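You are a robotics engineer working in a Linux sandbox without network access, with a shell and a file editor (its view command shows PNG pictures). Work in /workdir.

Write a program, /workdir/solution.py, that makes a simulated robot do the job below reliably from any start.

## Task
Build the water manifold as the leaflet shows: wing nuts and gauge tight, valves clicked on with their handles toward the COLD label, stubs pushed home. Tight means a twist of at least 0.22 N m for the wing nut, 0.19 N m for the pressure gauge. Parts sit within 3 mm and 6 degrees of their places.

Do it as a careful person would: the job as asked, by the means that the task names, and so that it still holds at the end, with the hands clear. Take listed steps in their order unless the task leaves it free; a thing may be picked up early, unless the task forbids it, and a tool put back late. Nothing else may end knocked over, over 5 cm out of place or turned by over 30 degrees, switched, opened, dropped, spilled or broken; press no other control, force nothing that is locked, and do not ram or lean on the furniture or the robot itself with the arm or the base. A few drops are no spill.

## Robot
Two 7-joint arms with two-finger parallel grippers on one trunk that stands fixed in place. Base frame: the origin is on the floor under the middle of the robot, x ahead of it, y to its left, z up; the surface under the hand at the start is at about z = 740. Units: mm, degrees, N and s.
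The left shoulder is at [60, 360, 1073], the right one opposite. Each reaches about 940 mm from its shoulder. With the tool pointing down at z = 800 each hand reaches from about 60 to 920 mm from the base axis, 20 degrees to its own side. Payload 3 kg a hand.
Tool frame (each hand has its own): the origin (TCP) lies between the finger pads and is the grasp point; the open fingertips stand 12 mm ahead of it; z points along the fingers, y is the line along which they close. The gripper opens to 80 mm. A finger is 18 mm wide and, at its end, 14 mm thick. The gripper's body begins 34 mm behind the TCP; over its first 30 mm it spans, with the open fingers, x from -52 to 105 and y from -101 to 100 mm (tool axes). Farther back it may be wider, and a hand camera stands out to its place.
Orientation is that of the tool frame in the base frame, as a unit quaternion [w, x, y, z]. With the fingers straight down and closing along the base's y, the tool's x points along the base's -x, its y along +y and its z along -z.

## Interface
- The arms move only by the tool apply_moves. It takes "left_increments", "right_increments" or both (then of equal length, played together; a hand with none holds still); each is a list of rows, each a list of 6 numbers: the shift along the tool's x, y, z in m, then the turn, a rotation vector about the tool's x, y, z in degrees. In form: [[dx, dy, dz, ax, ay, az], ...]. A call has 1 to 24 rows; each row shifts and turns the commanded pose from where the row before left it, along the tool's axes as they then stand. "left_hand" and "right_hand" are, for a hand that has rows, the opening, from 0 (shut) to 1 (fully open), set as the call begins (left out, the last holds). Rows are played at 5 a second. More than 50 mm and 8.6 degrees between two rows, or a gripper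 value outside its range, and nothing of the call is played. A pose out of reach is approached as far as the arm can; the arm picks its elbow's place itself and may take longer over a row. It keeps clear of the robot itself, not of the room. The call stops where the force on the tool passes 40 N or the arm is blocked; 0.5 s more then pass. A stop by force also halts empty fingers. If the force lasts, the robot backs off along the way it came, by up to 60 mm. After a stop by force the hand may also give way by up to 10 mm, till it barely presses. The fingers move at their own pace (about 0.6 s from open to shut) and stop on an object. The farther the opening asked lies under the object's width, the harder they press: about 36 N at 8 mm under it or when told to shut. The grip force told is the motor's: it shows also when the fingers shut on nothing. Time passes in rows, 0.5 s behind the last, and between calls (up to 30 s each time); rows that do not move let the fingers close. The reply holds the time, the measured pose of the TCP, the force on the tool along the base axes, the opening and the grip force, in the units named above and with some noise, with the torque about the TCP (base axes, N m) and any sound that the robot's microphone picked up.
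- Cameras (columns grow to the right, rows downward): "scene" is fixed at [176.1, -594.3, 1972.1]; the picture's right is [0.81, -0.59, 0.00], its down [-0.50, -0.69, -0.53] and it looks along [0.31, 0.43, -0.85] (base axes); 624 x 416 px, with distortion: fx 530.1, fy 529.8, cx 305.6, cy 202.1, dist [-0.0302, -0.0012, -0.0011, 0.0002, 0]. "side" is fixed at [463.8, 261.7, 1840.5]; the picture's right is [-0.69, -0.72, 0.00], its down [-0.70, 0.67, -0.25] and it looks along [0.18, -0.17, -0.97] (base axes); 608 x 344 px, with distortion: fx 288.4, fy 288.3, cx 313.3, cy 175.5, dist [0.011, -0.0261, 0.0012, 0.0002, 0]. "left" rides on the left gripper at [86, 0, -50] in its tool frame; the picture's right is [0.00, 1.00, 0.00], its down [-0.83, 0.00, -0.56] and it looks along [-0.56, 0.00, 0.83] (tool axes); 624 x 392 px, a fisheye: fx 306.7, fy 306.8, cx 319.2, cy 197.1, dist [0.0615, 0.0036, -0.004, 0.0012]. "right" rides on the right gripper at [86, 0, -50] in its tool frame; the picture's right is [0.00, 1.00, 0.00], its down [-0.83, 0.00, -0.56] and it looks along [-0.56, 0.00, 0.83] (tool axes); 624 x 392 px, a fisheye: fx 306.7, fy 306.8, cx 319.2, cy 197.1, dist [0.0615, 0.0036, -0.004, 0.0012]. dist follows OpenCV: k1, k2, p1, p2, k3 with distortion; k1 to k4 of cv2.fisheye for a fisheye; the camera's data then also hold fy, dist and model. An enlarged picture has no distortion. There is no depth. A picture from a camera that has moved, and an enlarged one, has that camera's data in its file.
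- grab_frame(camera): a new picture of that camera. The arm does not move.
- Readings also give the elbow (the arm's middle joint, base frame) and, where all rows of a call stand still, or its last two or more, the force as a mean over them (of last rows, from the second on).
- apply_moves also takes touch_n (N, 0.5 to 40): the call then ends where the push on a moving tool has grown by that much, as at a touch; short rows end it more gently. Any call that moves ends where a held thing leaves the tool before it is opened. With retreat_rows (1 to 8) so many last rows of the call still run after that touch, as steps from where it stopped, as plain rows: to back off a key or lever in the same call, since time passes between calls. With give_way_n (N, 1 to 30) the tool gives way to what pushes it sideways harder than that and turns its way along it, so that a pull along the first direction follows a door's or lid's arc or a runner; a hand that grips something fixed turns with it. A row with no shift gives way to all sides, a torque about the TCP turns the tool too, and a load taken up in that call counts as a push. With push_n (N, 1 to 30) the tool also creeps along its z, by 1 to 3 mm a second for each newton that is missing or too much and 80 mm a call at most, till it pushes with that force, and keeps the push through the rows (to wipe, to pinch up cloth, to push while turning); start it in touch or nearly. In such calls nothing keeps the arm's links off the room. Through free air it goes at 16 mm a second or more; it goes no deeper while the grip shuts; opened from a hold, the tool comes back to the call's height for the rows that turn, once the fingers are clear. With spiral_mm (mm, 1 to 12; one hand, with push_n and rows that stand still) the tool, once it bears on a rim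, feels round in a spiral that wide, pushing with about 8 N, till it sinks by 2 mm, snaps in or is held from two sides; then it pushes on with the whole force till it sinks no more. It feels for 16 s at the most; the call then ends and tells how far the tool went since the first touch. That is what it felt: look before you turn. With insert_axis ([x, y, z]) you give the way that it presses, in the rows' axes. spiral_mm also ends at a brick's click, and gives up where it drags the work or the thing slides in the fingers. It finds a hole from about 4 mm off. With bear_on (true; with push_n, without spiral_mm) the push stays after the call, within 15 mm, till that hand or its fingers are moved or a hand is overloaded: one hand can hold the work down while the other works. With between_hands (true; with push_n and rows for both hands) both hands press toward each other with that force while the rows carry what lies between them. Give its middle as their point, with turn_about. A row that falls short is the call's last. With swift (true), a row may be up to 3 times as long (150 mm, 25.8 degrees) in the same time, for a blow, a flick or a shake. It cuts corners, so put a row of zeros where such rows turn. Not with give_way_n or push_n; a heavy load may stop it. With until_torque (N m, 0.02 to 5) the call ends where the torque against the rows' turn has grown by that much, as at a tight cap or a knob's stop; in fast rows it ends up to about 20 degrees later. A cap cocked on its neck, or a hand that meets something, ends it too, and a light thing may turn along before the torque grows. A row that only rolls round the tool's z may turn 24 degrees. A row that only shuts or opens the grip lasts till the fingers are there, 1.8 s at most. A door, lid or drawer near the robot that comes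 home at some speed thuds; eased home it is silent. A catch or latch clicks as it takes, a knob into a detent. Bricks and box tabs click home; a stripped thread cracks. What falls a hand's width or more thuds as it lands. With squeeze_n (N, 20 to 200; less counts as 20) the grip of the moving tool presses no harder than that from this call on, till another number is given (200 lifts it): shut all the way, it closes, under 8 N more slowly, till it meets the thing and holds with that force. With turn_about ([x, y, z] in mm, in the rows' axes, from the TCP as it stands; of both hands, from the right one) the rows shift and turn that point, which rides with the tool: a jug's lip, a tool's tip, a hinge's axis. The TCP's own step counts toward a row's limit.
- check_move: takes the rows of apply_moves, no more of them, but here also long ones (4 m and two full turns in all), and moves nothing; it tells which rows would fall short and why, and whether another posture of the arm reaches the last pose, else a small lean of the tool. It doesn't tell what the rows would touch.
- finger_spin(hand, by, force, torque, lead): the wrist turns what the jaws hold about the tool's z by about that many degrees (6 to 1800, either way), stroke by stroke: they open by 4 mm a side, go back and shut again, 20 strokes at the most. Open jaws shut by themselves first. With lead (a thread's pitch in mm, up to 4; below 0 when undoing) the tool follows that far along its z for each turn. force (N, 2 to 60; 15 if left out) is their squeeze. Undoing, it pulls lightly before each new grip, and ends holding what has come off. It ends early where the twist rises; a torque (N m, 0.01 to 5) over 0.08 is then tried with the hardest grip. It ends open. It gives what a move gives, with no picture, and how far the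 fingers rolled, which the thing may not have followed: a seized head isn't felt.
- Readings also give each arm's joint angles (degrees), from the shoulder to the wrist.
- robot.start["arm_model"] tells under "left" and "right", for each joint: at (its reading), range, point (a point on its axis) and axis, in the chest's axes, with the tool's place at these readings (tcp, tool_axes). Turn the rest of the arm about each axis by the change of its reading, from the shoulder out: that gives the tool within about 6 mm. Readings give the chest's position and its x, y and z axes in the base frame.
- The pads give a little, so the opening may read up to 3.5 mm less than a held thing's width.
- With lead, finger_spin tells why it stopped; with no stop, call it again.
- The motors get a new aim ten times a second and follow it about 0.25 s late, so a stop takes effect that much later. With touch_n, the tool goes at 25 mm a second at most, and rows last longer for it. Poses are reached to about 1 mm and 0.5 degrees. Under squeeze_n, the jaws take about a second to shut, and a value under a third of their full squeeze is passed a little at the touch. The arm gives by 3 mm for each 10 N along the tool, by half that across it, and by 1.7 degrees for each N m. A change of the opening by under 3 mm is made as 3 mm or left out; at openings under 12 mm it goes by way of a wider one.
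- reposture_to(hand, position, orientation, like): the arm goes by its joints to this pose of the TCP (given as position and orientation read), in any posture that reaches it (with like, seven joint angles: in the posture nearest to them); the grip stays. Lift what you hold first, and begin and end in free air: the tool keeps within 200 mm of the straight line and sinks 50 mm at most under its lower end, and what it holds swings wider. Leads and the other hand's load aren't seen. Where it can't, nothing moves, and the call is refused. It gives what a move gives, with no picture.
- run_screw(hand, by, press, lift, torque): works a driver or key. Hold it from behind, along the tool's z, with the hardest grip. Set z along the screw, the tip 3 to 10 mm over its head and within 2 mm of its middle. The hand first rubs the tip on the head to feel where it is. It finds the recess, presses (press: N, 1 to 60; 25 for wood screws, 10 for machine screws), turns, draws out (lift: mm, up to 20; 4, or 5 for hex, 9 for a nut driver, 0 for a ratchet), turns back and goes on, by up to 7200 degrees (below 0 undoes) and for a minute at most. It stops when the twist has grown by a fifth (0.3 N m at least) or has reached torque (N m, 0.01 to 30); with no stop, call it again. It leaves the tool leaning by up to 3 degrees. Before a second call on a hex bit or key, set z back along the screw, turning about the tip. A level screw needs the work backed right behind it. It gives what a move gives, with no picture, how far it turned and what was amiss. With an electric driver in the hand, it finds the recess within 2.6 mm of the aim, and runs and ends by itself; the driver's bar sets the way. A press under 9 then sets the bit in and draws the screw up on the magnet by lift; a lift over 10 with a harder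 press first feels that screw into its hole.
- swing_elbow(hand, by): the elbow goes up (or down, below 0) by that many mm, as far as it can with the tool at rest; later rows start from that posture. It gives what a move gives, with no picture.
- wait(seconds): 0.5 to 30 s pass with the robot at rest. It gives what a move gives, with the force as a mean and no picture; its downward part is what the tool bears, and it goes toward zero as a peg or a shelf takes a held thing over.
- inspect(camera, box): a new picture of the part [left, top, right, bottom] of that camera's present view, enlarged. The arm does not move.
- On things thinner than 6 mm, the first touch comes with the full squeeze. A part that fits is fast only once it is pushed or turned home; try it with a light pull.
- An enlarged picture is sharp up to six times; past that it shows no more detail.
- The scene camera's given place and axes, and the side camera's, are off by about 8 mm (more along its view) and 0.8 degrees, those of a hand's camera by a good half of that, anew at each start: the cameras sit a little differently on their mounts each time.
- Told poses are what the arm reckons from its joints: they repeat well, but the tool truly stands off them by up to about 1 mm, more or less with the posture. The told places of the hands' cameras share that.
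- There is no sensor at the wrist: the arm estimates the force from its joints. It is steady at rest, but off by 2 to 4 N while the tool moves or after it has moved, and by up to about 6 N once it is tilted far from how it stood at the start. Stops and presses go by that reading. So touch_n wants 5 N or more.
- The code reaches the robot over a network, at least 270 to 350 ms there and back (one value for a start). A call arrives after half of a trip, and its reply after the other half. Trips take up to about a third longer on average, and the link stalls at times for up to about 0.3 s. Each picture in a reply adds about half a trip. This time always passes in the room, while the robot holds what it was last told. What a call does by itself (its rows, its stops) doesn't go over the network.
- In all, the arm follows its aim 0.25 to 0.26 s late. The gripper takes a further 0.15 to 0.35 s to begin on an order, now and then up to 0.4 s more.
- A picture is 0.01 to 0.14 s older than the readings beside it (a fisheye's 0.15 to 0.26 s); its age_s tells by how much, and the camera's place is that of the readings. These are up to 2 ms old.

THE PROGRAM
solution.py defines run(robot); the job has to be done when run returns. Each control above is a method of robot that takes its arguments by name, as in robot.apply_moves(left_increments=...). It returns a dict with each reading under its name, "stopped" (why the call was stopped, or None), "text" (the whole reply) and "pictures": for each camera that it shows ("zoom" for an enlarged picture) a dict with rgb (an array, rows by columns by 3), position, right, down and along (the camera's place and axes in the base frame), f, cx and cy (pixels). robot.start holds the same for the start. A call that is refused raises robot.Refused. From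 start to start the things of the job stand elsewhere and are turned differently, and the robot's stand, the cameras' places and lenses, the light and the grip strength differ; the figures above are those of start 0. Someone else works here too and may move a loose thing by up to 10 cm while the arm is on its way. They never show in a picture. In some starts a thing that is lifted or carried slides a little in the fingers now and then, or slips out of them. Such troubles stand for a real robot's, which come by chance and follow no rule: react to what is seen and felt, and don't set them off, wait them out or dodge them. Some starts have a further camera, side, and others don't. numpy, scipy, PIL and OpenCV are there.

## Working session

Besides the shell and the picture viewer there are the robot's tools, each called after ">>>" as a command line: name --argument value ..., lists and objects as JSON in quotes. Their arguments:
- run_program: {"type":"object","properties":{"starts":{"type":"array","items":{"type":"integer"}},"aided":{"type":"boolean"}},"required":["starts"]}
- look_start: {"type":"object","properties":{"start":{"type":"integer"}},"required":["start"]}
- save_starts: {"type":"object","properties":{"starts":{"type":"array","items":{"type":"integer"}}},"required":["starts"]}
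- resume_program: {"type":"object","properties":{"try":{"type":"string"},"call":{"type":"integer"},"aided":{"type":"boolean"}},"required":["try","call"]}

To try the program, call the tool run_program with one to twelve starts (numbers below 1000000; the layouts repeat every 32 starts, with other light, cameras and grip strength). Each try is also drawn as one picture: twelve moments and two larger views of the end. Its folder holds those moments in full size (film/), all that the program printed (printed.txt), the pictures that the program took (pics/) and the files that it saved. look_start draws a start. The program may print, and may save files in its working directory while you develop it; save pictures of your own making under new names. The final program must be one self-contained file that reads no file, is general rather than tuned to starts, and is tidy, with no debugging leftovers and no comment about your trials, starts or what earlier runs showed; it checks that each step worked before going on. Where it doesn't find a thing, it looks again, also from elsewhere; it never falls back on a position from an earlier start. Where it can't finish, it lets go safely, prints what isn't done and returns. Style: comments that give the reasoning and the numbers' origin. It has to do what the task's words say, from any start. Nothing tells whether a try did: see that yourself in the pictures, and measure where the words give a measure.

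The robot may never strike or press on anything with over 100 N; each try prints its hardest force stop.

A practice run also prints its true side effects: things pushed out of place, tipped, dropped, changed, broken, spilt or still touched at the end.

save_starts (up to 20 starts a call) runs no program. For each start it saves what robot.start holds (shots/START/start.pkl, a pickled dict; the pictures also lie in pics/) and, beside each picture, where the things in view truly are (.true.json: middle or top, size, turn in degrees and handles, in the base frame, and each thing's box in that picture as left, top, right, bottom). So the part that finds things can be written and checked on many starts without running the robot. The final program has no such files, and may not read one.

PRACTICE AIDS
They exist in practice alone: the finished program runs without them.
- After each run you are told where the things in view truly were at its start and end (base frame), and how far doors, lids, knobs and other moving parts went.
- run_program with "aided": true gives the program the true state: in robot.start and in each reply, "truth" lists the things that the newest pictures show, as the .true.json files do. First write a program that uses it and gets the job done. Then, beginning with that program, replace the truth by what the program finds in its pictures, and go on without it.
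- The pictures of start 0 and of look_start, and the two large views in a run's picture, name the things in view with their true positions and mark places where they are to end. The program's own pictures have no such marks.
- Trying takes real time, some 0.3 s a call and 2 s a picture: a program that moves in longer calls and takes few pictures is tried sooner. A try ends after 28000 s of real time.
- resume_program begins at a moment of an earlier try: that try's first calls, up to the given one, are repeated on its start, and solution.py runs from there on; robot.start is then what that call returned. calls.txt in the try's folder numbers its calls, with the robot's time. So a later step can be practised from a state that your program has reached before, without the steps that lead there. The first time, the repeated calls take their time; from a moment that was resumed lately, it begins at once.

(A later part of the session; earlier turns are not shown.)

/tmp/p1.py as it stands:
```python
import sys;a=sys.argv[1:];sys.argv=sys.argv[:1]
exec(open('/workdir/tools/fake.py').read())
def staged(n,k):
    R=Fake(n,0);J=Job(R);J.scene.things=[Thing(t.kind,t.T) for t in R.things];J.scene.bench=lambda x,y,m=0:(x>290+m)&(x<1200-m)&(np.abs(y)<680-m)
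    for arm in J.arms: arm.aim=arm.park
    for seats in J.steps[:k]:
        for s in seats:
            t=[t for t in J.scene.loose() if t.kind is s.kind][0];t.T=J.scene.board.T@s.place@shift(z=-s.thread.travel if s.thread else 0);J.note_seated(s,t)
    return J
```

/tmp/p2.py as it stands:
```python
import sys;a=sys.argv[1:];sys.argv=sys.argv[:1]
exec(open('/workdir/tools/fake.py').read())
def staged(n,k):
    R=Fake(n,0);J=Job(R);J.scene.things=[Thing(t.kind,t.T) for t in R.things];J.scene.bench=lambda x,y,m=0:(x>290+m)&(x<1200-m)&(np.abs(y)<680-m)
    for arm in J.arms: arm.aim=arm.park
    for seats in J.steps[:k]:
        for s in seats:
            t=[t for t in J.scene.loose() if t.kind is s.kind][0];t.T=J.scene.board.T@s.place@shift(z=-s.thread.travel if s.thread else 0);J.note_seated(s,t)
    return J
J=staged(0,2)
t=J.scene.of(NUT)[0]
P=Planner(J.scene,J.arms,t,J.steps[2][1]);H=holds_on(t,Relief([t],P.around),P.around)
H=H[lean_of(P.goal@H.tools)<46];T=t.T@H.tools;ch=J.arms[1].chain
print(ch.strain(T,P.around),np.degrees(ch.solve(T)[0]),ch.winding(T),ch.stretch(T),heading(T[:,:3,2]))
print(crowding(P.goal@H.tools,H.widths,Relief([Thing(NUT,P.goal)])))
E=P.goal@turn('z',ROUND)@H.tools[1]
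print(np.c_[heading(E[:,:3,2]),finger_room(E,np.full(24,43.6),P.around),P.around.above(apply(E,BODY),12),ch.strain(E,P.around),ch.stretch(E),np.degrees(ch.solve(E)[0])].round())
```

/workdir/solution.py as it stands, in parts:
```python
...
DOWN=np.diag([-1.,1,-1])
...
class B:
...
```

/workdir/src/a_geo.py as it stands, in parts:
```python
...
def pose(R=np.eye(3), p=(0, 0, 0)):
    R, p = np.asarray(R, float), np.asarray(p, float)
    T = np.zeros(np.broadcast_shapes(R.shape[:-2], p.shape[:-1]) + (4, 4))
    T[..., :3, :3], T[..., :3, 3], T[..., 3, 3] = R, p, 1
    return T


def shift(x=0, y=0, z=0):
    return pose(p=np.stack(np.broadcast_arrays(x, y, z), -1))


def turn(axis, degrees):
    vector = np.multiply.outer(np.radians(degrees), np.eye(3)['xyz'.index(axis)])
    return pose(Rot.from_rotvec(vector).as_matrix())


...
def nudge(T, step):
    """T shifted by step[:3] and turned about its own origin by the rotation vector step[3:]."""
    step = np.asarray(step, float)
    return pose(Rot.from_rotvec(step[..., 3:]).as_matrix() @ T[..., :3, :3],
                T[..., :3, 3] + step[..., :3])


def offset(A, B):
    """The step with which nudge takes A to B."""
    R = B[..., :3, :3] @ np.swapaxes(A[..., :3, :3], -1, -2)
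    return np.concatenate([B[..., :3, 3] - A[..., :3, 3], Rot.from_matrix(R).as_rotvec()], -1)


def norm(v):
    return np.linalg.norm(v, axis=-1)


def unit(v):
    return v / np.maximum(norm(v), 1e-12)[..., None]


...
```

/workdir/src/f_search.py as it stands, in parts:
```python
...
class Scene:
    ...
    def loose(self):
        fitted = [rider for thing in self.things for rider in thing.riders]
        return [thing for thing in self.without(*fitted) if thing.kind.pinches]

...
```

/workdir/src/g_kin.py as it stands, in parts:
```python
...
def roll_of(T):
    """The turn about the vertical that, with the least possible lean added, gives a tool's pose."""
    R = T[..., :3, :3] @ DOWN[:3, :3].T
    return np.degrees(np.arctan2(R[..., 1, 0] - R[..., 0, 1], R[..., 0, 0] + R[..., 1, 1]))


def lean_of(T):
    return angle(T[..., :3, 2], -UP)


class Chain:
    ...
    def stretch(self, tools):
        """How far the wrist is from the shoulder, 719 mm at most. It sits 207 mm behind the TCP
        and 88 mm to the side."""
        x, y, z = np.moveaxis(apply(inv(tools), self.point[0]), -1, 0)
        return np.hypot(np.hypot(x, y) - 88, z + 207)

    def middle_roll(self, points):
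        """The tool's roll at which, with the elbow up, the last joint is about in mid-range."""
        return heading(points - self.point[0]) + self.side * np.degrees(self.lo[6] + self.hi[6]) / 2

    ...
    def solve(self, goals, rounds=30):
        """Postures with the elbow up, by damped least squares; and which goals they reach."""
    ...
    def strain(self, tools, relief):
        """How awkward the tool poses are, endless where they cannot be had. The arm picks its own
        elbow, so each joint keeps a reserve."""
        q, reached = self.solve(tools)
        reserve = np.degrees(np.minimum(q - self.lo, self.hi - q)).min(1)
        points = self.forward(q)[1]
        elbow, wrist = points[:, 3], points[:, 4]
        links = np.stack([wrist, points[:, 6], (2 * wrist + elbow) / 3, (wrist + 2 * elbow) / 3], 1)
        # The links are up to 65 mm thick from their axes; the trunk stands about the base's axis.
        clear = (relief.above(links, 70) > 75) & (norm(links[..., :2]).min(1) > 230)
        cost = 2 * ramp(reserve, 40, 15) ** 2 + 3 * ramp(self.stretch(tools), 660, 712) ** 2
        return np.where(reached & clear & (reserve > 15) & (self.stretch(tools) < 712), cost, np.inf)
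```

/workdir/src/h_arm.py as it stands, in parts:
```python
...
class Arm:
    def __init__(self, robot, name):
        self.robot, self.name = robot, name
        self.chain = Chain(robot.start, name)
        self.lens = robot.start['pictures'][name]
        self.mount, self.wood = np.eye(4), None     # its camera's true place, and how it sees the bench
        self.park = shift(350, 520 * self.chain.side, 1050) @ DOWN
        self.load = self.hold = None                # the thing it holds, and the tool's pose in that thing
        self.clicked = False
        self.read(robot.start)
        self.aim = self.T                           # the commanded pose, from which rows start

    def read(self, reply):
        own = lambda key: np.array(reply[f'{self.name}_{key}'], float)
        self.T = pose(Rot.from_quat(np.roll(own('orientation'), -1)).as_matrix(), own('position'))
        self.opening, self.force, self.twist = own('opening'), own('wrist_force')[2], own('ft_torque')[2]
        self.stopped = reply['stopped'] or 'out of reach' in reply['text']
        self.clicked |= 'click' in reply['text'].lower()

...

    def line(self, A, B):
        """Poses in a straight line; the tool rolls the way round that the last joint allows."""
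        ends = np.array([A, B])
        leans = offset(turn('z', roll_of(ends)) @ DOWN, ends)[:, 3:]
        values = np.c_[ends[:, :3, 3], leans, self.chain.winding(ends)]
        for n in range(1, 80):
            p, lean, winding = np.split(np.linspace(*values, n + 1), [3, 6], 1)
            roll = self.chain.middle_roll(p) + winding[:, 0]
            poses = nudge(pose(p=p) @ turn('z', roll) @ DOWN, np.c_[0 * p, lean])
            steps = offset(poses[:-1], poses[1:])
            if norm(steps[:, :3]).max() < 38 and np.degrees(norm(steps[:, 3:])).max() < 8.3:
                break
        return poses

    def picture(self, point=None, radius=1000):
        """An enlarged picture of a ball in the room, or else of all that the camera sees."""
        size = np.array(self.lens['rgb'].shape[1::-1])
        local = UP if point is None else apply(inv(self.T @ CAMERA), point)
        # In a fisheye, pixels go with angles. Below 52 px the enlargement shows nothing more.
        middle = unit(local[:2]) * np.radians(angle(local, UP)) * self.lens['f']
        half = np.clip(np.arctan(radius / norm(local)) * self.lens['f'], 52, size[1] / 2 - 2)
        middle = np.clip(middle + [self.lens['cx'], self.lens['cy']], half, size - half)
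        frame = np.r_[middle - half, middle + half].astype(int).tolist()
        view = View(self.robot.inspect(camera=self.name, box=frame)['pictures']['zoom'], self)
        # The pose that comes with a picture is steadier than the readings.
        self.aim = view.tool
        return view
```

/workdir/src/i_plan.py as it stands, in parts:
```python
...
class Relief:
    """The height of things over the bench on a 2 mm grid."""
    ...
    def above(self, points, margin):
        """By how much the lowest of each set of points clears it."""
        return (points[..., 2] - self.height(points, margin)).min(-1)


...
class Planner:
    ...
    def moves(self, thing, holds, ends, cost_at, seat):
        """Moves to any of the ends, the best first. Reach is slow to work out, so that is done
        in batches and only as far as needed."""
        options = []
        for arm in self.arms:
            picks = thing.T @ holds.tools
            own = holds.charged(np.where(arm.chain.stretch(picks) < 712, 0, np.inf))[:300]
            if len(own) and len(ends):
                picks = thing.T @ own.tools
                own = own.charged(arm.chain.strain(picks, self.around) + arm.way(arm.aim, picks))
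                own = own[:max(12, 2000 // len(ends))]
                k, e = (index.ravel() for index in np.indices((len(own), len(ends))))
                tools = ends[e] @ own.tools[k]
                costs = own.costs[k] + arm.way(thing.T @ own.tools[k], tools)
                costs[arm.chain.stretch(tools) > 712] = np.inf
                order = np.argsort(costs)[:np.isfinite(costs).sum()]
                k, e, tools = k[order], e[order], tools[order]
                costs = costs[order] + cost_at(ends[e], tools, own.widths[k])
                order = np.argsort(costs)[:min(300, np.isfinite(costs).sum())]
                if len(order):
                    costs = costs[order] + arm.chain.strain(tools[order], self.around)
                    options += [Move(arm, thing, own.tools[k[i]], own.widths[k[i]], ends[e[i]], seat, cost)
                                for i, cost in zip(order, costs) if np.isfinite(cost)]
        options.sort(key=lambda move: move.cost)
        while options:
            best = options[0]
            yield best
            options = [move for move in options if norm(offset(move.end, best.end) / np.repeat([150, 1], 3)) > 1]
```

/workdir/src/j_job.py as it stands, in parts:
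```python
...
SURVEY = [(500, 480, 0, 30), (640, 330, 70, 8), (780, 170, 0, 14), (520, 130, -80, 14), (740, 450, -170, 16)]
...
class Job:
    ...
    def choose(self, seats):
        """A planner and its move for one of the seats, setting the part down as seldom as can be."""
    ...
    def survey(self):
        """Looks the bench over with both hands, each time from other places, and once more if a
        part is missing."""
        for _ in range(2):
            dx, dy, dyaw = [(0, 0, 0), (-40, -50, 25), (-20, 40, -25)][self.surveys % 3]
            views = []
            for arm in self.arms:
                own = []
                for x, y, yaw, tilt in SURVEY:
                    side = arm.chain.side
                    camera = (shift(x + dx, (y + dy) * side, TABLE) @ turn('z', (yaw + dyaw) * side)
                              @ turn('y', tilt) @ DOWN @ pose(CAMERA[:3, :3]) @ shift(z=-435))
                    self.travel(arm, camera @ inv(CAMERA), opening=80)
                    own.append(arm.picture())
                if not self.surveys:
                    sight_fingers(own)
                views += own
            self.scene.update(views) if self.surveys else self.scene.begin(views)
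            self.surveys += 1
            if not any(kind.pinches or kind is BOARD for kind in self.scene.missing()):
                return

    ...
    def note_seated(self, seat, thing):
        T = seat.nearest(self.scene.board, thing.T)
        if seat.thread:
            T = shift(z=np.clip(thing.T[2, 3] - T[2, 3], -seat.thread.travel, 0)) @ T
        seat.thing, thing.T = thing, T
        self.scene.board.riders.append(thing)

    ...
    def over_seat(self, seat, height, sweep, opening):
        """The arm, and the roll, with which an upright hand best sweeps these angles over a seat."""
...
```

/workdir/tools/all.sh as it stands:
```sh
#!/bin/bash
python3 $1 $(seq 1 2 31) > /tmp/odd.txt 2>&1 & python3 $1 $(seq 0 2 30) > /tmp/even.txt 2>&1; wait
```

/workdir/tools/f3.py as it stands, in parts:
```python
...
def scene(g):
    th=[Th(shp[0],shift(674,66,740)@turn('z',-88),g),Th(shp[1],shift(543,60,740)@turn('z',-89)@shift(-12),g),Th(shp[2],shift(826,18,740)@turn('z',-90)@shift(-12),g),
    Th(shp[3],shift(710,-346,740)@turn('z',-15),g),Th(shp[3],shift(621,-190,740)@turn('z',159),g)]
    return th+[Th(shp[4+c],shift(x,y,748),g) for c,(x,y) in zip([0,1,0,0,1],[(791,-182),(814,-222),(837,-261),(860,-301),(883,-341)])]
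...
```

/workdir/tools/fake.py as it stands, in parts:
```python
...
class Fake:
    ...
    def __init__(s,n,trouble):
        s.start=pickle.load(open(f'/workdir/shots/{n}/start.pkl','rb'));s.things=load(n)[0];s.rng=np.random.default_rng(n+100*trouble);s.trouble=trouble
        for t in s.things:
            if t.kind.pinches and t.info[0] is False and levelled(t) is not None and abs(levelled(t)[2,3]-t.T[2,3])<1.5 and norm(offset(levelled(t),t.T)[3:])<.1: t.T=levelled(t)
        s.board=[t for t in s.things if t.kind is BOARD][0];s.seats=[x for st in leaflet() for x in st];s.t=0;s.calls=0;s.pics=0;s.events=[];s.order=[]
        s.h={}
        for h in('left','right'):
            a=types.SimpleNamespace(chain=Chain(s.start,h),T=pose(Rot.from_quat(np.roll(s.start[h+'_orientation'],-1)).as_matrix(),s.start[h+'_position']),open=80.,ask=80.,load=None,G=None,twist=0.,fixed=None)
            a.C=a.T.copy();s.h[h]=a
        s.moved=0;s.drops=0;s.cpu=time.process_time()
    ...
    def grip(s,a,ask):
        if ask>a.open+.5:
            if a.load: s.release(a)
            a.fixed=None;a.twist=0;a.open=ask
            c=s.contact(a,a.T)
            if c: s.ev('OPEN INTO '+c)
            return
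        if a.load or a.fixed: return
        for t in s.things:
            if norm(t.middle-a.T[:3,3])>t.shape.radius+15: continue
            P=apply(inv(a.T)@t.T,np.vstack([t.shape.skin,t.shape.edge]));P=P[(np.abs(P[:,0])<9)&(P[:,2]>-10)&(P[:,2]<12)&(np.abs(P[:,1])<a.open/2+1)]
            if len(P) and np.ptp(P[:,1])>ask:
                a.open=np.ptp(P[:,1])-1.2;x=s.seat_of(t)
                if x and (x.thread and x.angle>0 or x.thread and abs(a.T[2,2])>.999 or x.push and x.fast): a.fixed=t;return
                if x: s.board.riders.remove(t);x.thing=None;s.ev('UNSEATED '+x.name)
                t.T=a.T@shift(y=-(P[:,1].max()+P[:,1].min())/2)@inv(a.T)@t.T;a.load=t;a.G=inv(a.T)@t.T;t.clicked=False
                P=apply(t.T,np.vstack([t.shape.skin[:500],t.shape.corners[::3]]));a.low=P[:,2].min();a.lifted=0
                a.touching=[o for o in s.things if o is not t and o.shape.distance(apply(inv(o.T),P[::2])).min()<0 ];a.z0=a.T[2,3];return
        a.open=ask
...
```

```bash
cd /workdir; python3 - <<'E'
import re
p='/workdir/src/h_arm.py';s=open(p).read()
a=s.index("    def line(self");b=s.index("    def picture(")
s=s[:a]+'''    def line(self, A, B):
        """Poses from A to B. Roll and lean change evenly as seen from the shoulder, so that the
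        joints stay between their values at the ends; the line bends only to keep off the shoulder."""
        ends = np.array([A, B])
        facing = lambda points: turn('z', self.chain.middle_roll(points))
        outward = lambda points: (points - self.chain.point[0]) * [1, 1, 0]
        own = inv(facing(ends[:, :3, 3])) @ ends
        values = np.c_[ends[:, :3, 3], offset(turn('z', roll_of(own)) @ DOWN, own)[:, 3:], roll_of(own)]
        nearest = min(480, *norm(outward(ends[:, :3, 3])))
        for n in range(1, 80):
            p, lean, roll = np.split(np.linspace(*values, n + 1), [3, 6], 1)
            p = p + unit(outward(p)) * np.maximum(nearest - norm(outward(p)), 0)[:, None]
            poses = pose(p=p) @ facing(p) @ nudge(turn('z', roll[:, 0]) @ DOWN, np.c_[0 * p, lean])
            steps = offset(poses[:-1], poses[1:])
            if norm(steps[:, :3]).max() < 38 and np.degrees(norm(steps[:, 3:])).max() < 8.3:
                break
        return poses

'''+s[b:]
s=s.replace("shift(350, 520 * self.chain.side, 1050)","shift(420, 560 * self.chain.side, 1050)")
open(p,'w').write(s)
p='/workdir/src/g_kin.py';s=open(p).read()
s=s.replace('''    def middle_roll(''','''    def spans(self, tools):
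        """Whether the elbow has play both ways at these poses, and where the hand comes from above."""
        low, high = self.stretch(tools), self.stretch(shift(z=110) @ tools)
        return (np.minimum(low, high) > 290) & (low < 712) & (high < 715)

    def middle_roll(''')
s=s.replace("(reserve > 15) & (self.stretch(tools) < 712), cost","(reserve > 15) & self.spans(tools), cost")
open(p,'w').write(s)
p='/workdir/src/i_plan.py';s=open(p).read()
s=s.replace("np.where(arm.chain.stretch(picks) < 712, 0, np.inf)","np.where(arm.chain.spans(picks), 0, np.inf)")
s=s.replace("costs[arm.chain.stretch(tools) > 712] = np.inf","costs[~arm.chain.spans(tools)] = np.inf")
open(p,'w').write(s)
p='/workdir/src/j_job.py';s=open(p).read()
s=s.replace("dx, dy, dyaw = [(0, 0, 0), (-40, -50, 25), (-20, 40, -25)][self.surveys % 3]","dx, dy, share = [(0, 0, 1), (-20, -60, 0.75), (20, 50, 0.55)][self.surveys % 3]")
s=s.replace("turn('z', (yaw + dyaw) * side)","turn('z', share * yaw * side)")
open(p,'w').write(s)
E
cat /tmp/p1.py - > /tmp/p2.py <<'E'
J=staged(0,0);arm=J.arms[0];R=Relief([])
for dx,dy,share in [(0, 0, 1), (-20, -60, 0.75), (20, 50, 0.55)]:
    T=np.array([shift(x + dx, (y + dy), TABLE) @ turn('z', share*yaw)@ turn('y', tilt) @ DOWN @ pose(CAMERA[:3, :3]) @ shift(z=-435)@inv(CAMERA) for x,y,yaw,tilt in SURVEY]+[arm.park])
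    print(np.c_[T[:,:3,3],arm.chain.stretch(T),np.degrees(arm.chain.solve(T)[0]),arm.chain.strain(T,R)].round())
E
python3 /tmp/p2.py; (VERB=1 timeout 560 python3 tools/fake.py 0 > /tmp/a.txt & timeout 560 python3 tools/fake.py 1 2 > /tmp/b.txt; wait); cat /tmp/a.txt /tmp/b.txt | cut -c1-900
```

```text
[[ 517.  480. 1087.  549.   -8.    5.   -4.  108.   -6.   97.  -11.    0.]
 [ 601.  223. 1068.  514.    7.    3.    5.  116.    9.   63.   78.    0.]
 [ 701.  170. 1078.  670.   12.   32.    5.   70.    1.   92.   16.    0.]
 [ 506.  208. 1078.  464.   17.   -9.    6.  127.  -12.   70.  -52.    0.]
 [ 806.  462. 1080.  638.   -6.   28.   -2.   82.    1.   54. -178.    0.]
 [ 420.  560. 1050.  372.  -20.  -23.   -9.  145.   -4.   57.  -26.    0.]]
[[ 497.  420. 1087.  524.   -4.    0.   -2.  114.   -3.   96.   -6.    0.]
 [ 551.  180. 1068.  488.   11.   -3.    7.  122.    9.   64.   66.    0.]
 [ 681.  110. 1078.  669.   16.   32.    7.   70.    2.   91.   22.    0.]
 [ 461.  138. 1078.  472.   22.   -9.    9.  125.   -6.   75.  -27.    0.]
 [ 761.  443. 1080.  611.   -1.   22.   -4.   91.  -12.   57. -126.    0.]
 [ 420.  560. 1050.  372.  -20.  -23.   -9.  145.   -4.   57.  -26.    0.]]
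[[ 537.  530. 1087.  577.  -11.   11.   -6.  100.   -7.   98.  -16.    0.]
 [ 571.  309. 1068.  493.    2.   -2.    2.  121.    6.   68.   40.    0.]
 [ 721.  220. 1078.  678.    9.   34.    4.   66.    1.   93.   12.   inf]
 [ 483.  235. 1078.  459.   14.  -11.    5.  128.   -5.   76.  -24.    0.]
 [ 764.  567. 1080.  659.   -8.   32.   -7.   74.  -13.   70. -103.    0.]
 [ 420.  560. 1050.  372.  -20.  -23.   -9.  145.   -4.   57.  -26.    0.]]
18 lman:0/0 cost 2.4 real 2
   ! 29 seated cold manifold
42 lman:15/14 cost 6.6 real 8
   ! 53 seated hot manifold
71 rstr:19/19 cost 4.1 real 13
   ! 84 seated strap at the closed end
98 rstr:0/0 cost 1.6 real 18
   ! 111 seated strap at the inlet end
125 rnut:0/0* cost 12.2 real 26
158 lnut:45/45 cost 6.5 real 31
Setback: the fingers did not get the wing nut
   ! 185 OPEN INTO hand-wing nut
Setback: the fingers did not get the wing nut
   ! 256 OPEN INTO hand-wing nut
Setback: the fingers did not get the wing nut
   ! 319 OPEN INTO hand-wing nut
Setback: the fingers did not get the wing nut
   ! 392 OPEN INTO hand-wing nut
Setback: the fingers did not get the wing nut
   ! 461 OPEN INTO hand-wing nut
Setback: the fingers did not get the wing nut
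   ! 525 OPEN INTO hand-wing nut
Setback: the fingers did not get the wing nut
Not done: wing nut at the closed end, wing nut at the inlet end, gauge, cold valve 1, cold valve 2, cold valve 3, hot valve 1, hot valve 2, cold stub 1, cold stub 2, cold stub 3, hot stub 1, hot stub 2
   ! 598 OPEN INTO hand-wing nut
0 FAIL t 606 calls 271 pics 99 real 103 minres 20 lman:0/0 lman:15/14 rstr:19/19 rstr:0/0 rnut:0/0* lnut:45/45 ['OPEN INTO hand-wing nut', 'OPEN INTO hand-wing nut', 'OPEN INTO hand-wing nut', 'OPEN INTO hand-wing nut', 'OPEN INTO hand-wing nut', 'OPEN INTO hand-wing nut', 'OPEN INTO hand-wing nut']
Setback: the fingers did not get the wing nut
Setback: the fingers did not get the wing nut
Setback: the fingers did not get the wing nut
Setback: the fingers did not get the wing nut
Setback: the fingers did not get the wing nut
Setback: the fingers did not get the wing nut
Setback: the fingers did not get the wing nut
Not done: wing nut at the closed end, wing nut at the inlet end, gauge, cold valve 1, cold valve 2, cold valve 3, hot valve 1, hot valve 2, cold stub 1, cold stub 2, cold stub 3, hot stub 1, hot stub 2
1 FAIL t 640 calls 279 pics 101 real 110 minres 15 rman:0/0 rman:15/14 rstr:0/0 rstr:20/19* rstr:15/14 rnut:14/14* lnut:45/45 ['OPEN INTO hand-wing nut', 'OPEN INTO hand-wing nut', 'OPEN INTO hand-wing nut', 'OPEN INTO hand-wing nut', 'OPEN INTO hand-wing nut', 'OPEN INTO hand-wing nut', 'OPEN INTO hand-wing nut']
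Setback: the fingers did not get the wing nut
Setback: the fingers did not get the wing nut
Setback: the fingers did not get the wing nut
Setback: the fingers did not get the wing nut
Setback: the fingers did not get the wing nut
Setback: the fingers did not get the wing nut
Setback: the fingers did not get the wing nut
Not done: wing nut at the closed end, wing nut at the inlet end, gauge, cold valve 1, cold valve 2, cold valve 3, hot valve 1, hot valve 2, cold stub 1, cold stub 2, cold stub 3, hot stub 1, hot stub 2
2 FAIL t 595 calls 271 pics 99 real 84 minres 19 lman:0/0 lman:9/10 lstr:0/0 rstr:5/4 rnut:0/0* rnut:49/39 ['OPEN INTO hand-wing nut', 'OPEN INTO hand-wing nut', 'OPEN INTO hand-wing nut', 'OPEN INTO hand-wing nut', 'OPEN INTO hand-wing nut', 'OPEN INTO hand-wing nut', 'OPEN INTO hand-wing nut']
```

```bash
cd /workdir; sed -i 's/^        for t in s.things:\n            if norm(t.middle-a.T/XX/' tools/fake.py; python3 - <<'E'
p='/workdir/tools/fake.py';s=open(p).read()
s=s.replace("            if norm(t.middle-a.T[:3,3])>t.shape.radius+15: continue","            if norm(t.middle-a.T[:3,3])>t.shape.radius+15 or not t.kind.pinches: continue")
s=s.replace("        for t in s.things:\n            if norm(t.middle-a.T","        for t in sorted(s.things,key=lambda t:norm(t.middle-a.T[:3,3])):\n            if norm(t.middle-a.T")
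open(p,'w').write(s)
E
(VERB=1 timeout 560 python3 tools/fake.py 0 > /tmp/a.txt & timeout 560 python3 tools/fake.py 1 2 > /tmp/b.txt; wait); cat /tmp/a.txt /tmp/b.txt | cut -c1-900
```

```text
18 lman:0/0 cost 2.4 real 2
   ! 29 seated cold manifold
42 lman:15/14 cost 6.6 real 8
   ! 53 seated hot manifold
71 rstr:19/19 cost 4.1 real 13
   ! 84 seated strap at the closed end
98 rstr:0/0 cost 1.6 real 18
   ! 111 seated strap at the inlet end
125 rnut:0/0* cost 12.2 real 27
158 lnut:45/45 cost 6.5 real 31
327 rnut:45/45 cost 7.9 real 41
497 lgau:0/0 cost 0.9 real 50
624 lval:1/2* cost 12.6 real 66
655 rval:51/39* cost 7.2 real 68
677 rval:4/4 cost 0.7 real 72
   ! 690 seated cold valve 1
715 lval:2/2* cost 13.7 real 83
739 lval:47/44* cost 9.0 real 87
761 lval:0/0 cost 1.9 real 92
   ! 778 seated cold valve 2
796 lval:17/13* cost 16.6 real 102
828 lval:46/45* cost 12.6 real 110
858 rval:14/15 cost 2.8 real 113
   ! 877 seated cold valve 3
Setback: no way to take the red valve
970 lval:3/3* cost 15.4 real 143
995 lval:46/45* cost 11.2 real 145
1021 lval:0/0 cost 2.1 real 149
   ! 1039 seated hot valve 1
1058 lval:11/12* cost 14.1 real 161
1089 rval:47/44* cost 8.1 real 163
1111 rval:4/4 cost 1.0 real 168
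   ! 1125 seated hot valve 2
1138 rstu:9/9 cost 1.6 real 174
   ! 1154 seated cold stub 1
1168 rstu:14/14 cost 1.5 real 178
   ! 1184 seated cold stub 2
1197 rstu:4/4 cost 1.1 real 182
   ! 1213 seated cold stub 3
1227 rstu:19/19 cost 2.2 real 187
   ! 1243 seated hot stub 1
1257 rstu:4/4 cost 0.9 real 192
   ! 1273 seated hot stub 2
0 OK t 1293 calls 549 pics 118 real 196 minres 12 lman:0/0 lman:15/14 rstr:19/19 rstr:0/0 rnut:0/0* lnut:45/45 rnut:45/45 lgau:0/0 lval:1/2* rval:51/39* rval:4/4 lval:2/2* lval:47/44* lval:0/0 lval:17/13* lval:46/45* rval:14/15 lval:3/3* lval:46/45* lval:0/0 lval:11/12* rval:47/44* rval:4/4 rstu:9/9 rstu:14/14 rstu:4/4 rstu:19/19 rstu:4/4 []
Setback: no way to take the blue valve
Setback: no way to bring the hot valve 1
Setback: no way to bring the hot valve 1
Setback: no way to bring the hot valve 1
Setback: no way to bring the hot valve 1
Setback: no way to bring the hot valve 1
Setback: no way to bring the hot valve 1
Not done: hot valve 1, hot valve 2, cold stub 1, cold stub 2, cold stub 3, hot stub 1, hot stub 2
1 FAIL t 1321 calls 551 pics 136 real 229 minres 15 rman:0/0 rman:15/14 rstr:0/0 rstr:20/19* rstr:15/14 rnut:14/14* lnut:45/45 rnut:15/14* rnut:45/44 lgau:0/0 lval:7/7* lval:46/44* rval:0/0 lval:11/12* lval:46/45* lval:5/5 lval:26/27* lval:47/45* rval:14/15 []
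Setback: no way to bring the gauge
Setback: no way to bring the gauge
Setback: no way to bring the gauge
Setback: no way to bring the gauge
Setback: no way to bring the gauge
Setback: no way to bring the gauge
Setback: no way to bring the gauge
Not done: gauge, cold valve 1, cold valve 2, cold valve 3, hot valve 1, hot valve 2, cold stub 1, cold stub 2, cold stub 3, hot stub 1, hot stub 2
2 FAIL t 869 calls 380 pics 102 real 130 minres 19 lman:0/0 lman:9/10 lstr:0/0 rstr:5/4 rnut:0/0* rnut:49/39 rnut:19/20* lnut:45/45 []
```

```bash
cd /workdir; cp /tmp/p1.py tools/staged.py; cat > tools/plan.py <<'E'
exec(open('/workdir/tools/staged.py').read())
for n in map(int,a):
    J=staged(n,0);log=[];t0=time.time();worst=0;ok='OK'
    try:
        for k,seats in enumerate(J.steps):
            for _ in range(25):
                empty=[s for s in seats if not s.thing]
                if not empty: break
                t1=time.time();P,m=J.choose(empty);worst=max(worst,time.time()-t1)
                log.append('%s%s%d/%d%s'%(m.arm.name[0],m.thing.kind.name.split()[-1][0],lean_of(m.thing.T@m.hold),lean_of(m.end@m.hold),'' if m.seat else '*'))
                for arm in J.arms: arm.aim=arm.park
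                m.arm.aim=shift(z=70)@m.end@m.hold;m.thing.T=m.end
                if m.seat:
                    J.note_seated(m.seat,m.thing)
                    if m.seat.thread: J.over_seat(m.seat,m.seat.thread.height,range(-105,106,15),m.seat.thread.clear);m.thing.T=shift(z=-m.seat.thread.travel)@m.end
                    if m.seat.push: J.over_seat(m.seat,m.thing.shape.corners[:,2].max()+12,[0],PLAY)
    except Setback as e:
        ok='FAIL %s'%e;pickle.dump(([(t.kind.name,t.T,t in J.scene.loose()) for t in J.scene.things],k),open(f'/tmp/stuck{n}.pkl','wb'))
    print(n,ok,'moves %d cpu %.0f worst %.1f'%(len(log),time.time()-t0,worst),' '.join(log),flush=True)
E
timeout 570 tools/all.sh tools/plan.py; sort -n /tmp/odd.txt /tmp/even.txt
```

```text
0 OK moves 29 cpu 37 worst 7.5 lm0/0 lm15/14 rs19/19 rs0/0 rn0/0* ln44/45 rn0/0* rn44/44 lg0/0 lv13/13* rv46/45* rv4/4 lv2/2* lv46/45* lv0/0 lv17/13* lv46/45* rv14/15 lv3/3* lv46/45* lv0/0 lv11/12* rv46/45* rv4/4 rs9/9 rs14/14 rs4/4 rs19/19 rs4/4
1 FAIL no way to bring the hot valve 1 moves 19 cpu 37 worst 9.3 rm0/0 rm15/14 rs0/0 rs19/19* rs14/14 rn15/14* ln44/45 rn14/15* rn44/45 lg0/0 lv21/22* lv46/45* rv0/0 rv1/2* lv46/45* lv0/0 lv18/18* lv46/45* rv14/15
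2 FAIL no way to bring the gauge moves 8 cpu 7 worst 0.4 lm0/0 lm10/9 ls0/0 rs4/4 rn0/0* rn49/39 rn20/20* ln44/45
3 FAIL no way to bring the cold valve 3 moves 16 cpu 22 worst 9.2 lm5/5 lm10/10 rs0/0 rs19/19 rn10/9* ln44/45 rn5/4* ln44/45 lg0/0 rv33/40* rv9/10 lv47/45* lv4/5 lv13/13* rv47/45* rv0/0
4 FAIL no way to bring the hot valve 2 moves 20 cpu 30 worst 7.6 lm0/0 rm15/15 ls0/0 rs4/5 rn44/45 rn9/9* ln44/45 lg0/0 lv1/2* lv46/45* lv9/10 lv7/7* lv46/45* lv0/0 lv18/18* lv47/45* rv9/9 lv21/22* lv46/45* lv15/15
5 OK moves 30 cpu 40 worst 9.4 rm4/5 lm5/4 rs15/15 rs0/0* rs0/0 rn4/4* ln49/40 rn20/19* rn44/45 lg0/0 lv2/2* lv46/45* lv0/0 lv12/12* lv46/45* lv0/0 lv1/2* rv51/39* rv14/15 rv2/3* rv46/45* rv0/0 rv8/8* lv46/45* lv10/9 rs0/0 rs0/0 rs0/0 rs0/0 rs5/5
6 FAIL no way to bring the wing nut at the closed end moves 4 cpu 1 worst 0.2 lm15/14 rm30/29 ls0/0 rs4/5
7 FAIL no way to bring the cold valve 3 moves 18 cpu 25 worst 7.5 lm0/0 lm5/4 rs9/10 rs20/19* rs0/0 rn45/45 rn0/0* rn44/45 lg0/0 lv23/23* lv51/40* lv4/4 lv2/2* lv46/45* lv4/4 lv6/7* lv46/45* lv9/10
8 FAIL no way to bring the wing nut at the inlet end moves 5 cpu 1 worst 0.2 lm0/0 lm10/9 ls15/14 rs0/0 rn44/44
9 FAIL no way to bring the strap at the inlet end moves 3 cpu 1 worst 0.2 lm4/4 rm15/14 rs4/4
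10 FAIL no way to bring the strap at the inlet end moves 3 cpu 1 worst 0.2 rm5/5 rm15/15 rs4/4
11 FAIL no way to bring the cold valve 3 moves 18 cpu 53 worst 17.8 rm0/0 rm10/10 rs15/15 rs4/5 rn9/9* ln44/45 rn0/0* rn44/45 lg14/14 lv32/43* rv46/45* lv14/14 lv1/2* rv46/45* rv0/0 rv6/7* rv51/40* rv9/10
12 OK moves 25 cpu 17 worst 2.8 lm15/14 lm30/29 rs14/14 rs0/0 rn50/39 rn0/0* rn44/44 rg0/0 lv47/45* lv0/0 lv46/45* lv0/0 lv46/45* lv4/4 lv2/3* lv46/45* lv14/15 lv12/13* lv46/45* lv0/0 rs4/4 rs4/4 rs4/4 rs9/9 rs4/4
13 OK moves 27 cpu 26 worst 7.1 rm5/4 rm15/15 rs0/0 rs14/14 rn0/0* rn44/45 ln9/9* rn44/45 lg9/9 lv46/45* lv0/0 lv46/45* lv9/9 rv1/2* lv46/45* lv0/0 lv1/2* lv46/45* rv14/15 lv17/18* lv46/45* lv14/14 rs0/0 rs0/0 rs0/0 rs0/0 rs5/5
14 FAIL no way to bring the cold valve 3 moves 18 cpu 36 worst 9.3 lm10/10 lm15/15 ls0/0 rs10/9* rs0/0 rn45/44 rn0/0* ln44/45 lg9/9 rv18/18* lv46/45* lv9/10 lv6/7* lv46/45* lv4/5 lv2/2* lv46/45* lv4/5
15 OK moves 29 cpu 34 worst 7.8 lm5/4 lm15/15 ls9/9 ls20/19 rn0/0* rn44/44 rn9/9* ln44/45 lg0/0 lv8/8* rv46/45* rv0/0 lv1/2* lv46/45* lv0/0 lv2/2* lv46/45* rv14/15 lv1/2* lv46/45* lv4/4 lv3/3* rv46/45* rv0/0 rs0/0 rs0/0 rs0/0 rs9/9 rs0/0
16 OK moves 28 cpu 35 worst 8.0 rm0/0 rm15/14 rs5/4 rs10/10 rn0/0* ln49/39 ln45/44 lg4/5 lv6/7* lv46/45* lv0/0 lv1/2* lv47/45* lv0/0 lv22/23* rv46/45* rv9/10 rv1/2* lv47/45* rv0/0 lv2/3* lv46/45* lv0/0 rs0/0 rs0/0 rs0/0 rs0/0 rs4/5
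17 FAIL no way to bring the wing nut at the inlet end moves 6 cpu 1 worst 0.3 rm0/0 rm15/15 rs9/10 rs0/0 rn9/9* rn44/45
18 FAIL no way to bring the strap at the closed end moves 2 cpu 1 worst 0.1 rm15/15 lm30/30
19 OK moves 28 cpu 26 worst 6.2 lm10/9 rm30/29 ls4/5 rs20/20* rs0/0 rn49/39 rn20/19* rn44/45 rg10/9 rv1/2* rv46/45* rv0/0 lv51/40* lv9/9 lv11/12* lv46/45* lv0/0 lv17/5* lv46/45* rv14/15 lv14/12* lv46/45* lv4/4 rs0/0 rs0/0 rs0/0 rs5/4 rs0/0
20 FAIL no way to bring the wing nut at the inlet end moves 5 cpu 1 worst 0.2 rm5/5 lm15/14 rs0/0 rs0/0 ln49/40
21 FAIL no way to bring the hot manifold moves 1 cpu 0 worst 0.1 rm10/10
22 FAIL no way to bring the cold valve 3 moves 19 cpu 31 worst 10.0 lm4/4 lm30/30 rs14/14 rs0/0 rn49/39 ln0/0* rn44/44 rg9/9 lv46/45* lv9/9 lv11/12* lv46/45* rv0/0 lv12/12* lv46/45* lv0/0 lv1/2* lv46/45* lv0/0
23 FAIL no way to bring the wing nut at the inlet end moves 7 cpu 1 worst 0.3 rm9/10 lm35/34* rm4/5 rs5/5 rs0/0 rn9/9* rn44/45
24 FAIL no way to bring the wing nut at the inlet end moves 6 cpu 1 worst 0.4 lm0/0 lm9/9 rs19/19 rs9/10 rn9/9* ln44/45
25 FAIL no way to bring the strap at the inlet end moves 4 cpu 1 worst 0.2 lm10/9 lm15/15* lm4/4 rs9/9
26 OK moves 27 cpu 31 worst 8.3 lm10/9 rm30/29 rs4/5 rs0/0 ln45/44 ln45/45 lg9/9 lv7/7* rv46/45* rv0/0 lv1/2* lv46/45* lv4/5 rv1/2* lv47/45* lv9/9 lv2/2* lv46/45* lv0/0 lv15/12* lv46/45* lv9/10 rs0/0 rs5/4 rs0/0 rs0/0 rs0/0
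27 FAIL no way to bring the strap at the inlet end moves 3 cpu 1 worst 0.2 rm0/0 rm15/15 rs4/5
28 FAIL no way to bring the wing nut at the inlet end moves 6 cpu 1 worst 0.3 lm0/0 rm15/14 ls0/0 rs10/9 rn0/0* rn44/44
29 FAIL no way to bring the wing nut at the inlet end moves 6 cpu 1 worst 0.2 rm5/4 rm15/14 ls15/14 rs15/15* rs4/4 rn45/44
30 FAIL no way to bring the wing nut at the inlet end moves 6 cpu 1 worst 0.4 rm9/10 rm15/14 rs5/5 rs0/0 rn0/0* rn44/44
31 FAIL no way to bring the cold valve 2 moves 13 cpu 24 worst 3.2 lm5/5 lm15/14 ls0/0 rs4/4* rs4/5 ln44/45 rn0/0* rn44/44 rg5/5 lv46/45* lv0/0 lv16/54* lv9/9
```

```bash
cd /workdir; ls -la . src tools; wc -l src/*.py
```

```text
.:
total 56
drwxr-xr-x 10 agent agent 4096 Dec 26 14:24 .
drwxr-xr-x 22 root  root  4096 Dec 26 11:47 ..
drwxr-xr-x  2 agent agent 4096 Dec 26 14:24 old
drwxr-xr-x  2 agent agent 4096 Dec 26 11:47 pics
drwxr-xr-x 55 agent agent 4096 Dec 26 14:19 runs
drwxr-xr-x 34 agent agent 4096 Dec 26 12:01 shots
-rw-r--r--  1 agent agent 6372 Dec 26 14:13 solution.py
drwxr-xr-x  2 agent agent 4096 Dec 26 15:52 src
drwxr-xr-x  3 agent agent 4096 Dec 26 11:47 start0
drwxr-xr-x  2 agent agent 4096 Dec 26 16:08 tools
drwxr-xr-x  2 agent agent 4096 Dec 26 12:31 v

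src:
total 128
drwxr-xr-x  2 agent agent  4096 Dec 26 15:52 .
drwxr-xr-x 10 agent agent  4096 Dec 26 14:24 ..
-rw-r--r--  1 agent agent  2280 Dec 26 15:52 a_geo.py
-rw-r--r--  1 agent agent  4791 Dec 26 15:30 b_shape.py
-rw-r--r--  1 agent agent  4359 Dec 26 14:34 c_parts.py
-rw-r--r--  1 agent agent 13987 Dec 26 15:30 d_vision.py
-rw-r--r--  1 agent agent  5087 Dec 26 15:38 e_things.py
-rw-r--r--  1 agent agent 16011 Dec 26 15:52 f_search.py
-rw-r--r--  1 agent agent  4683 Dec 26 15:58 g_kin.py
-rw-r--r--  1 agent agent  6137 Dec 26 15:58 h_arm.py
-rw-r--r--  1 agent agent 12274 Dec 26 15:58 i_plan.py
-rw-r--r--  1 agent agent 22061 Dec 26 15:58 j_job.py
-rw-r--r--  1 agent agent  5619 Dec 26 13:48 x2.py

tools:
total 132
drwxr-xr-x  2 agent agent  4096 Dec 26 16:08 .
drwxr-xr-x 10 agent agent  4096 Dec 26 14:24 ..
-rwxr-xr-x  1 agent agent   111 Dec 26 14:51 all.sh
-rw-r--r--  1 agent agent  1846 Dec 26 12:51 base.py
-rwxr-xr-x  1 agent agent   113 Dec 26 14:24 build.sh
-rw-r--r--  1 agent agent  2011 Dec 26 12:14 cal.py
-rw-r--r--  1 agent agent  1468 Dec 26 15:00 chk.py
-rw-r--r--  1 agent agent  2727 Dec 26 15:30 data.py
-rw-r--r--  1 agent agent  1498 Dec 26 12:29 f1.py
-rw-r--r--  1 agent agent  2076 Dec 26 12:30 f2.py
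-rw-r--r--  1 agent agent  1368 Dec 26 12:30 f3.py
-rw-r--r--  1 agent agent   499 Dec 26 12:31 f4.py
-rw-r--r--  1 agent agent  1781 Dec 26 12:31 f5.py
-rw-r--r--  1 agent agent  1859 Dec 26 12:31 f6.py
-rw-r--r--  1 agent agent  2369 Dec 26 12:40 f7.py
-rw-r--r--  1 agent agent   919 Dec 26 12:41 f8.py
-rw-r--r--  1 agent agent 13798 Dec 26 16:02 fake.py
-rw-r--r--  1 agent agent  4040 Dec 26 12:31 fitshape.py
-rw-r--r--  1 agent agent   623 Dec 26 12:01 list.py
-rw-r--r--  1 agent agent  1421 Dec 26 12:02 mont.py
-rw-r--r--  1 agent agent  1622 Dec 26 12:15 ortho.py
-rw-r--r--  1 agent agent  1271 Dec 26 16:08 plan.py
-rw-r--r--  1 agent agent  1440 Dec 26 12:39 reach.py
-rw-r--r--  1 agent agent   433 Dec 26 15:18 s1.py
-rw-r--r--  1 agent agent   167 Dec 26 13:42 show.py
-rw-r--r--  1 agent agent   520 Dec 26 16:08 staged.py
-rw-r--r--  1 agent agent  1350 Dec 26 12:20 surv.py
-rw-r--r--  1 agent agent  1909 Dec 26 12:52 t1.py
-rw-r--r--  1 agent agent   582 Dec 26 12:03 tile.py
-rwxr-xr-x  1 agent agent   141 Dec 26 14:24 x.sh
   82 src/a_geo.py
   92 src/b_shape.py
   87 src/c_parts.py
  262 src/d_vision.py
  106 src/e_things.py
  316 src/f_search.py
   90 src/g_kin.py
  114 src/h_arm.py
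  235 src/i_plan.py
  444 src/j_job.py
   86 src/x2.py
 1914 total
```

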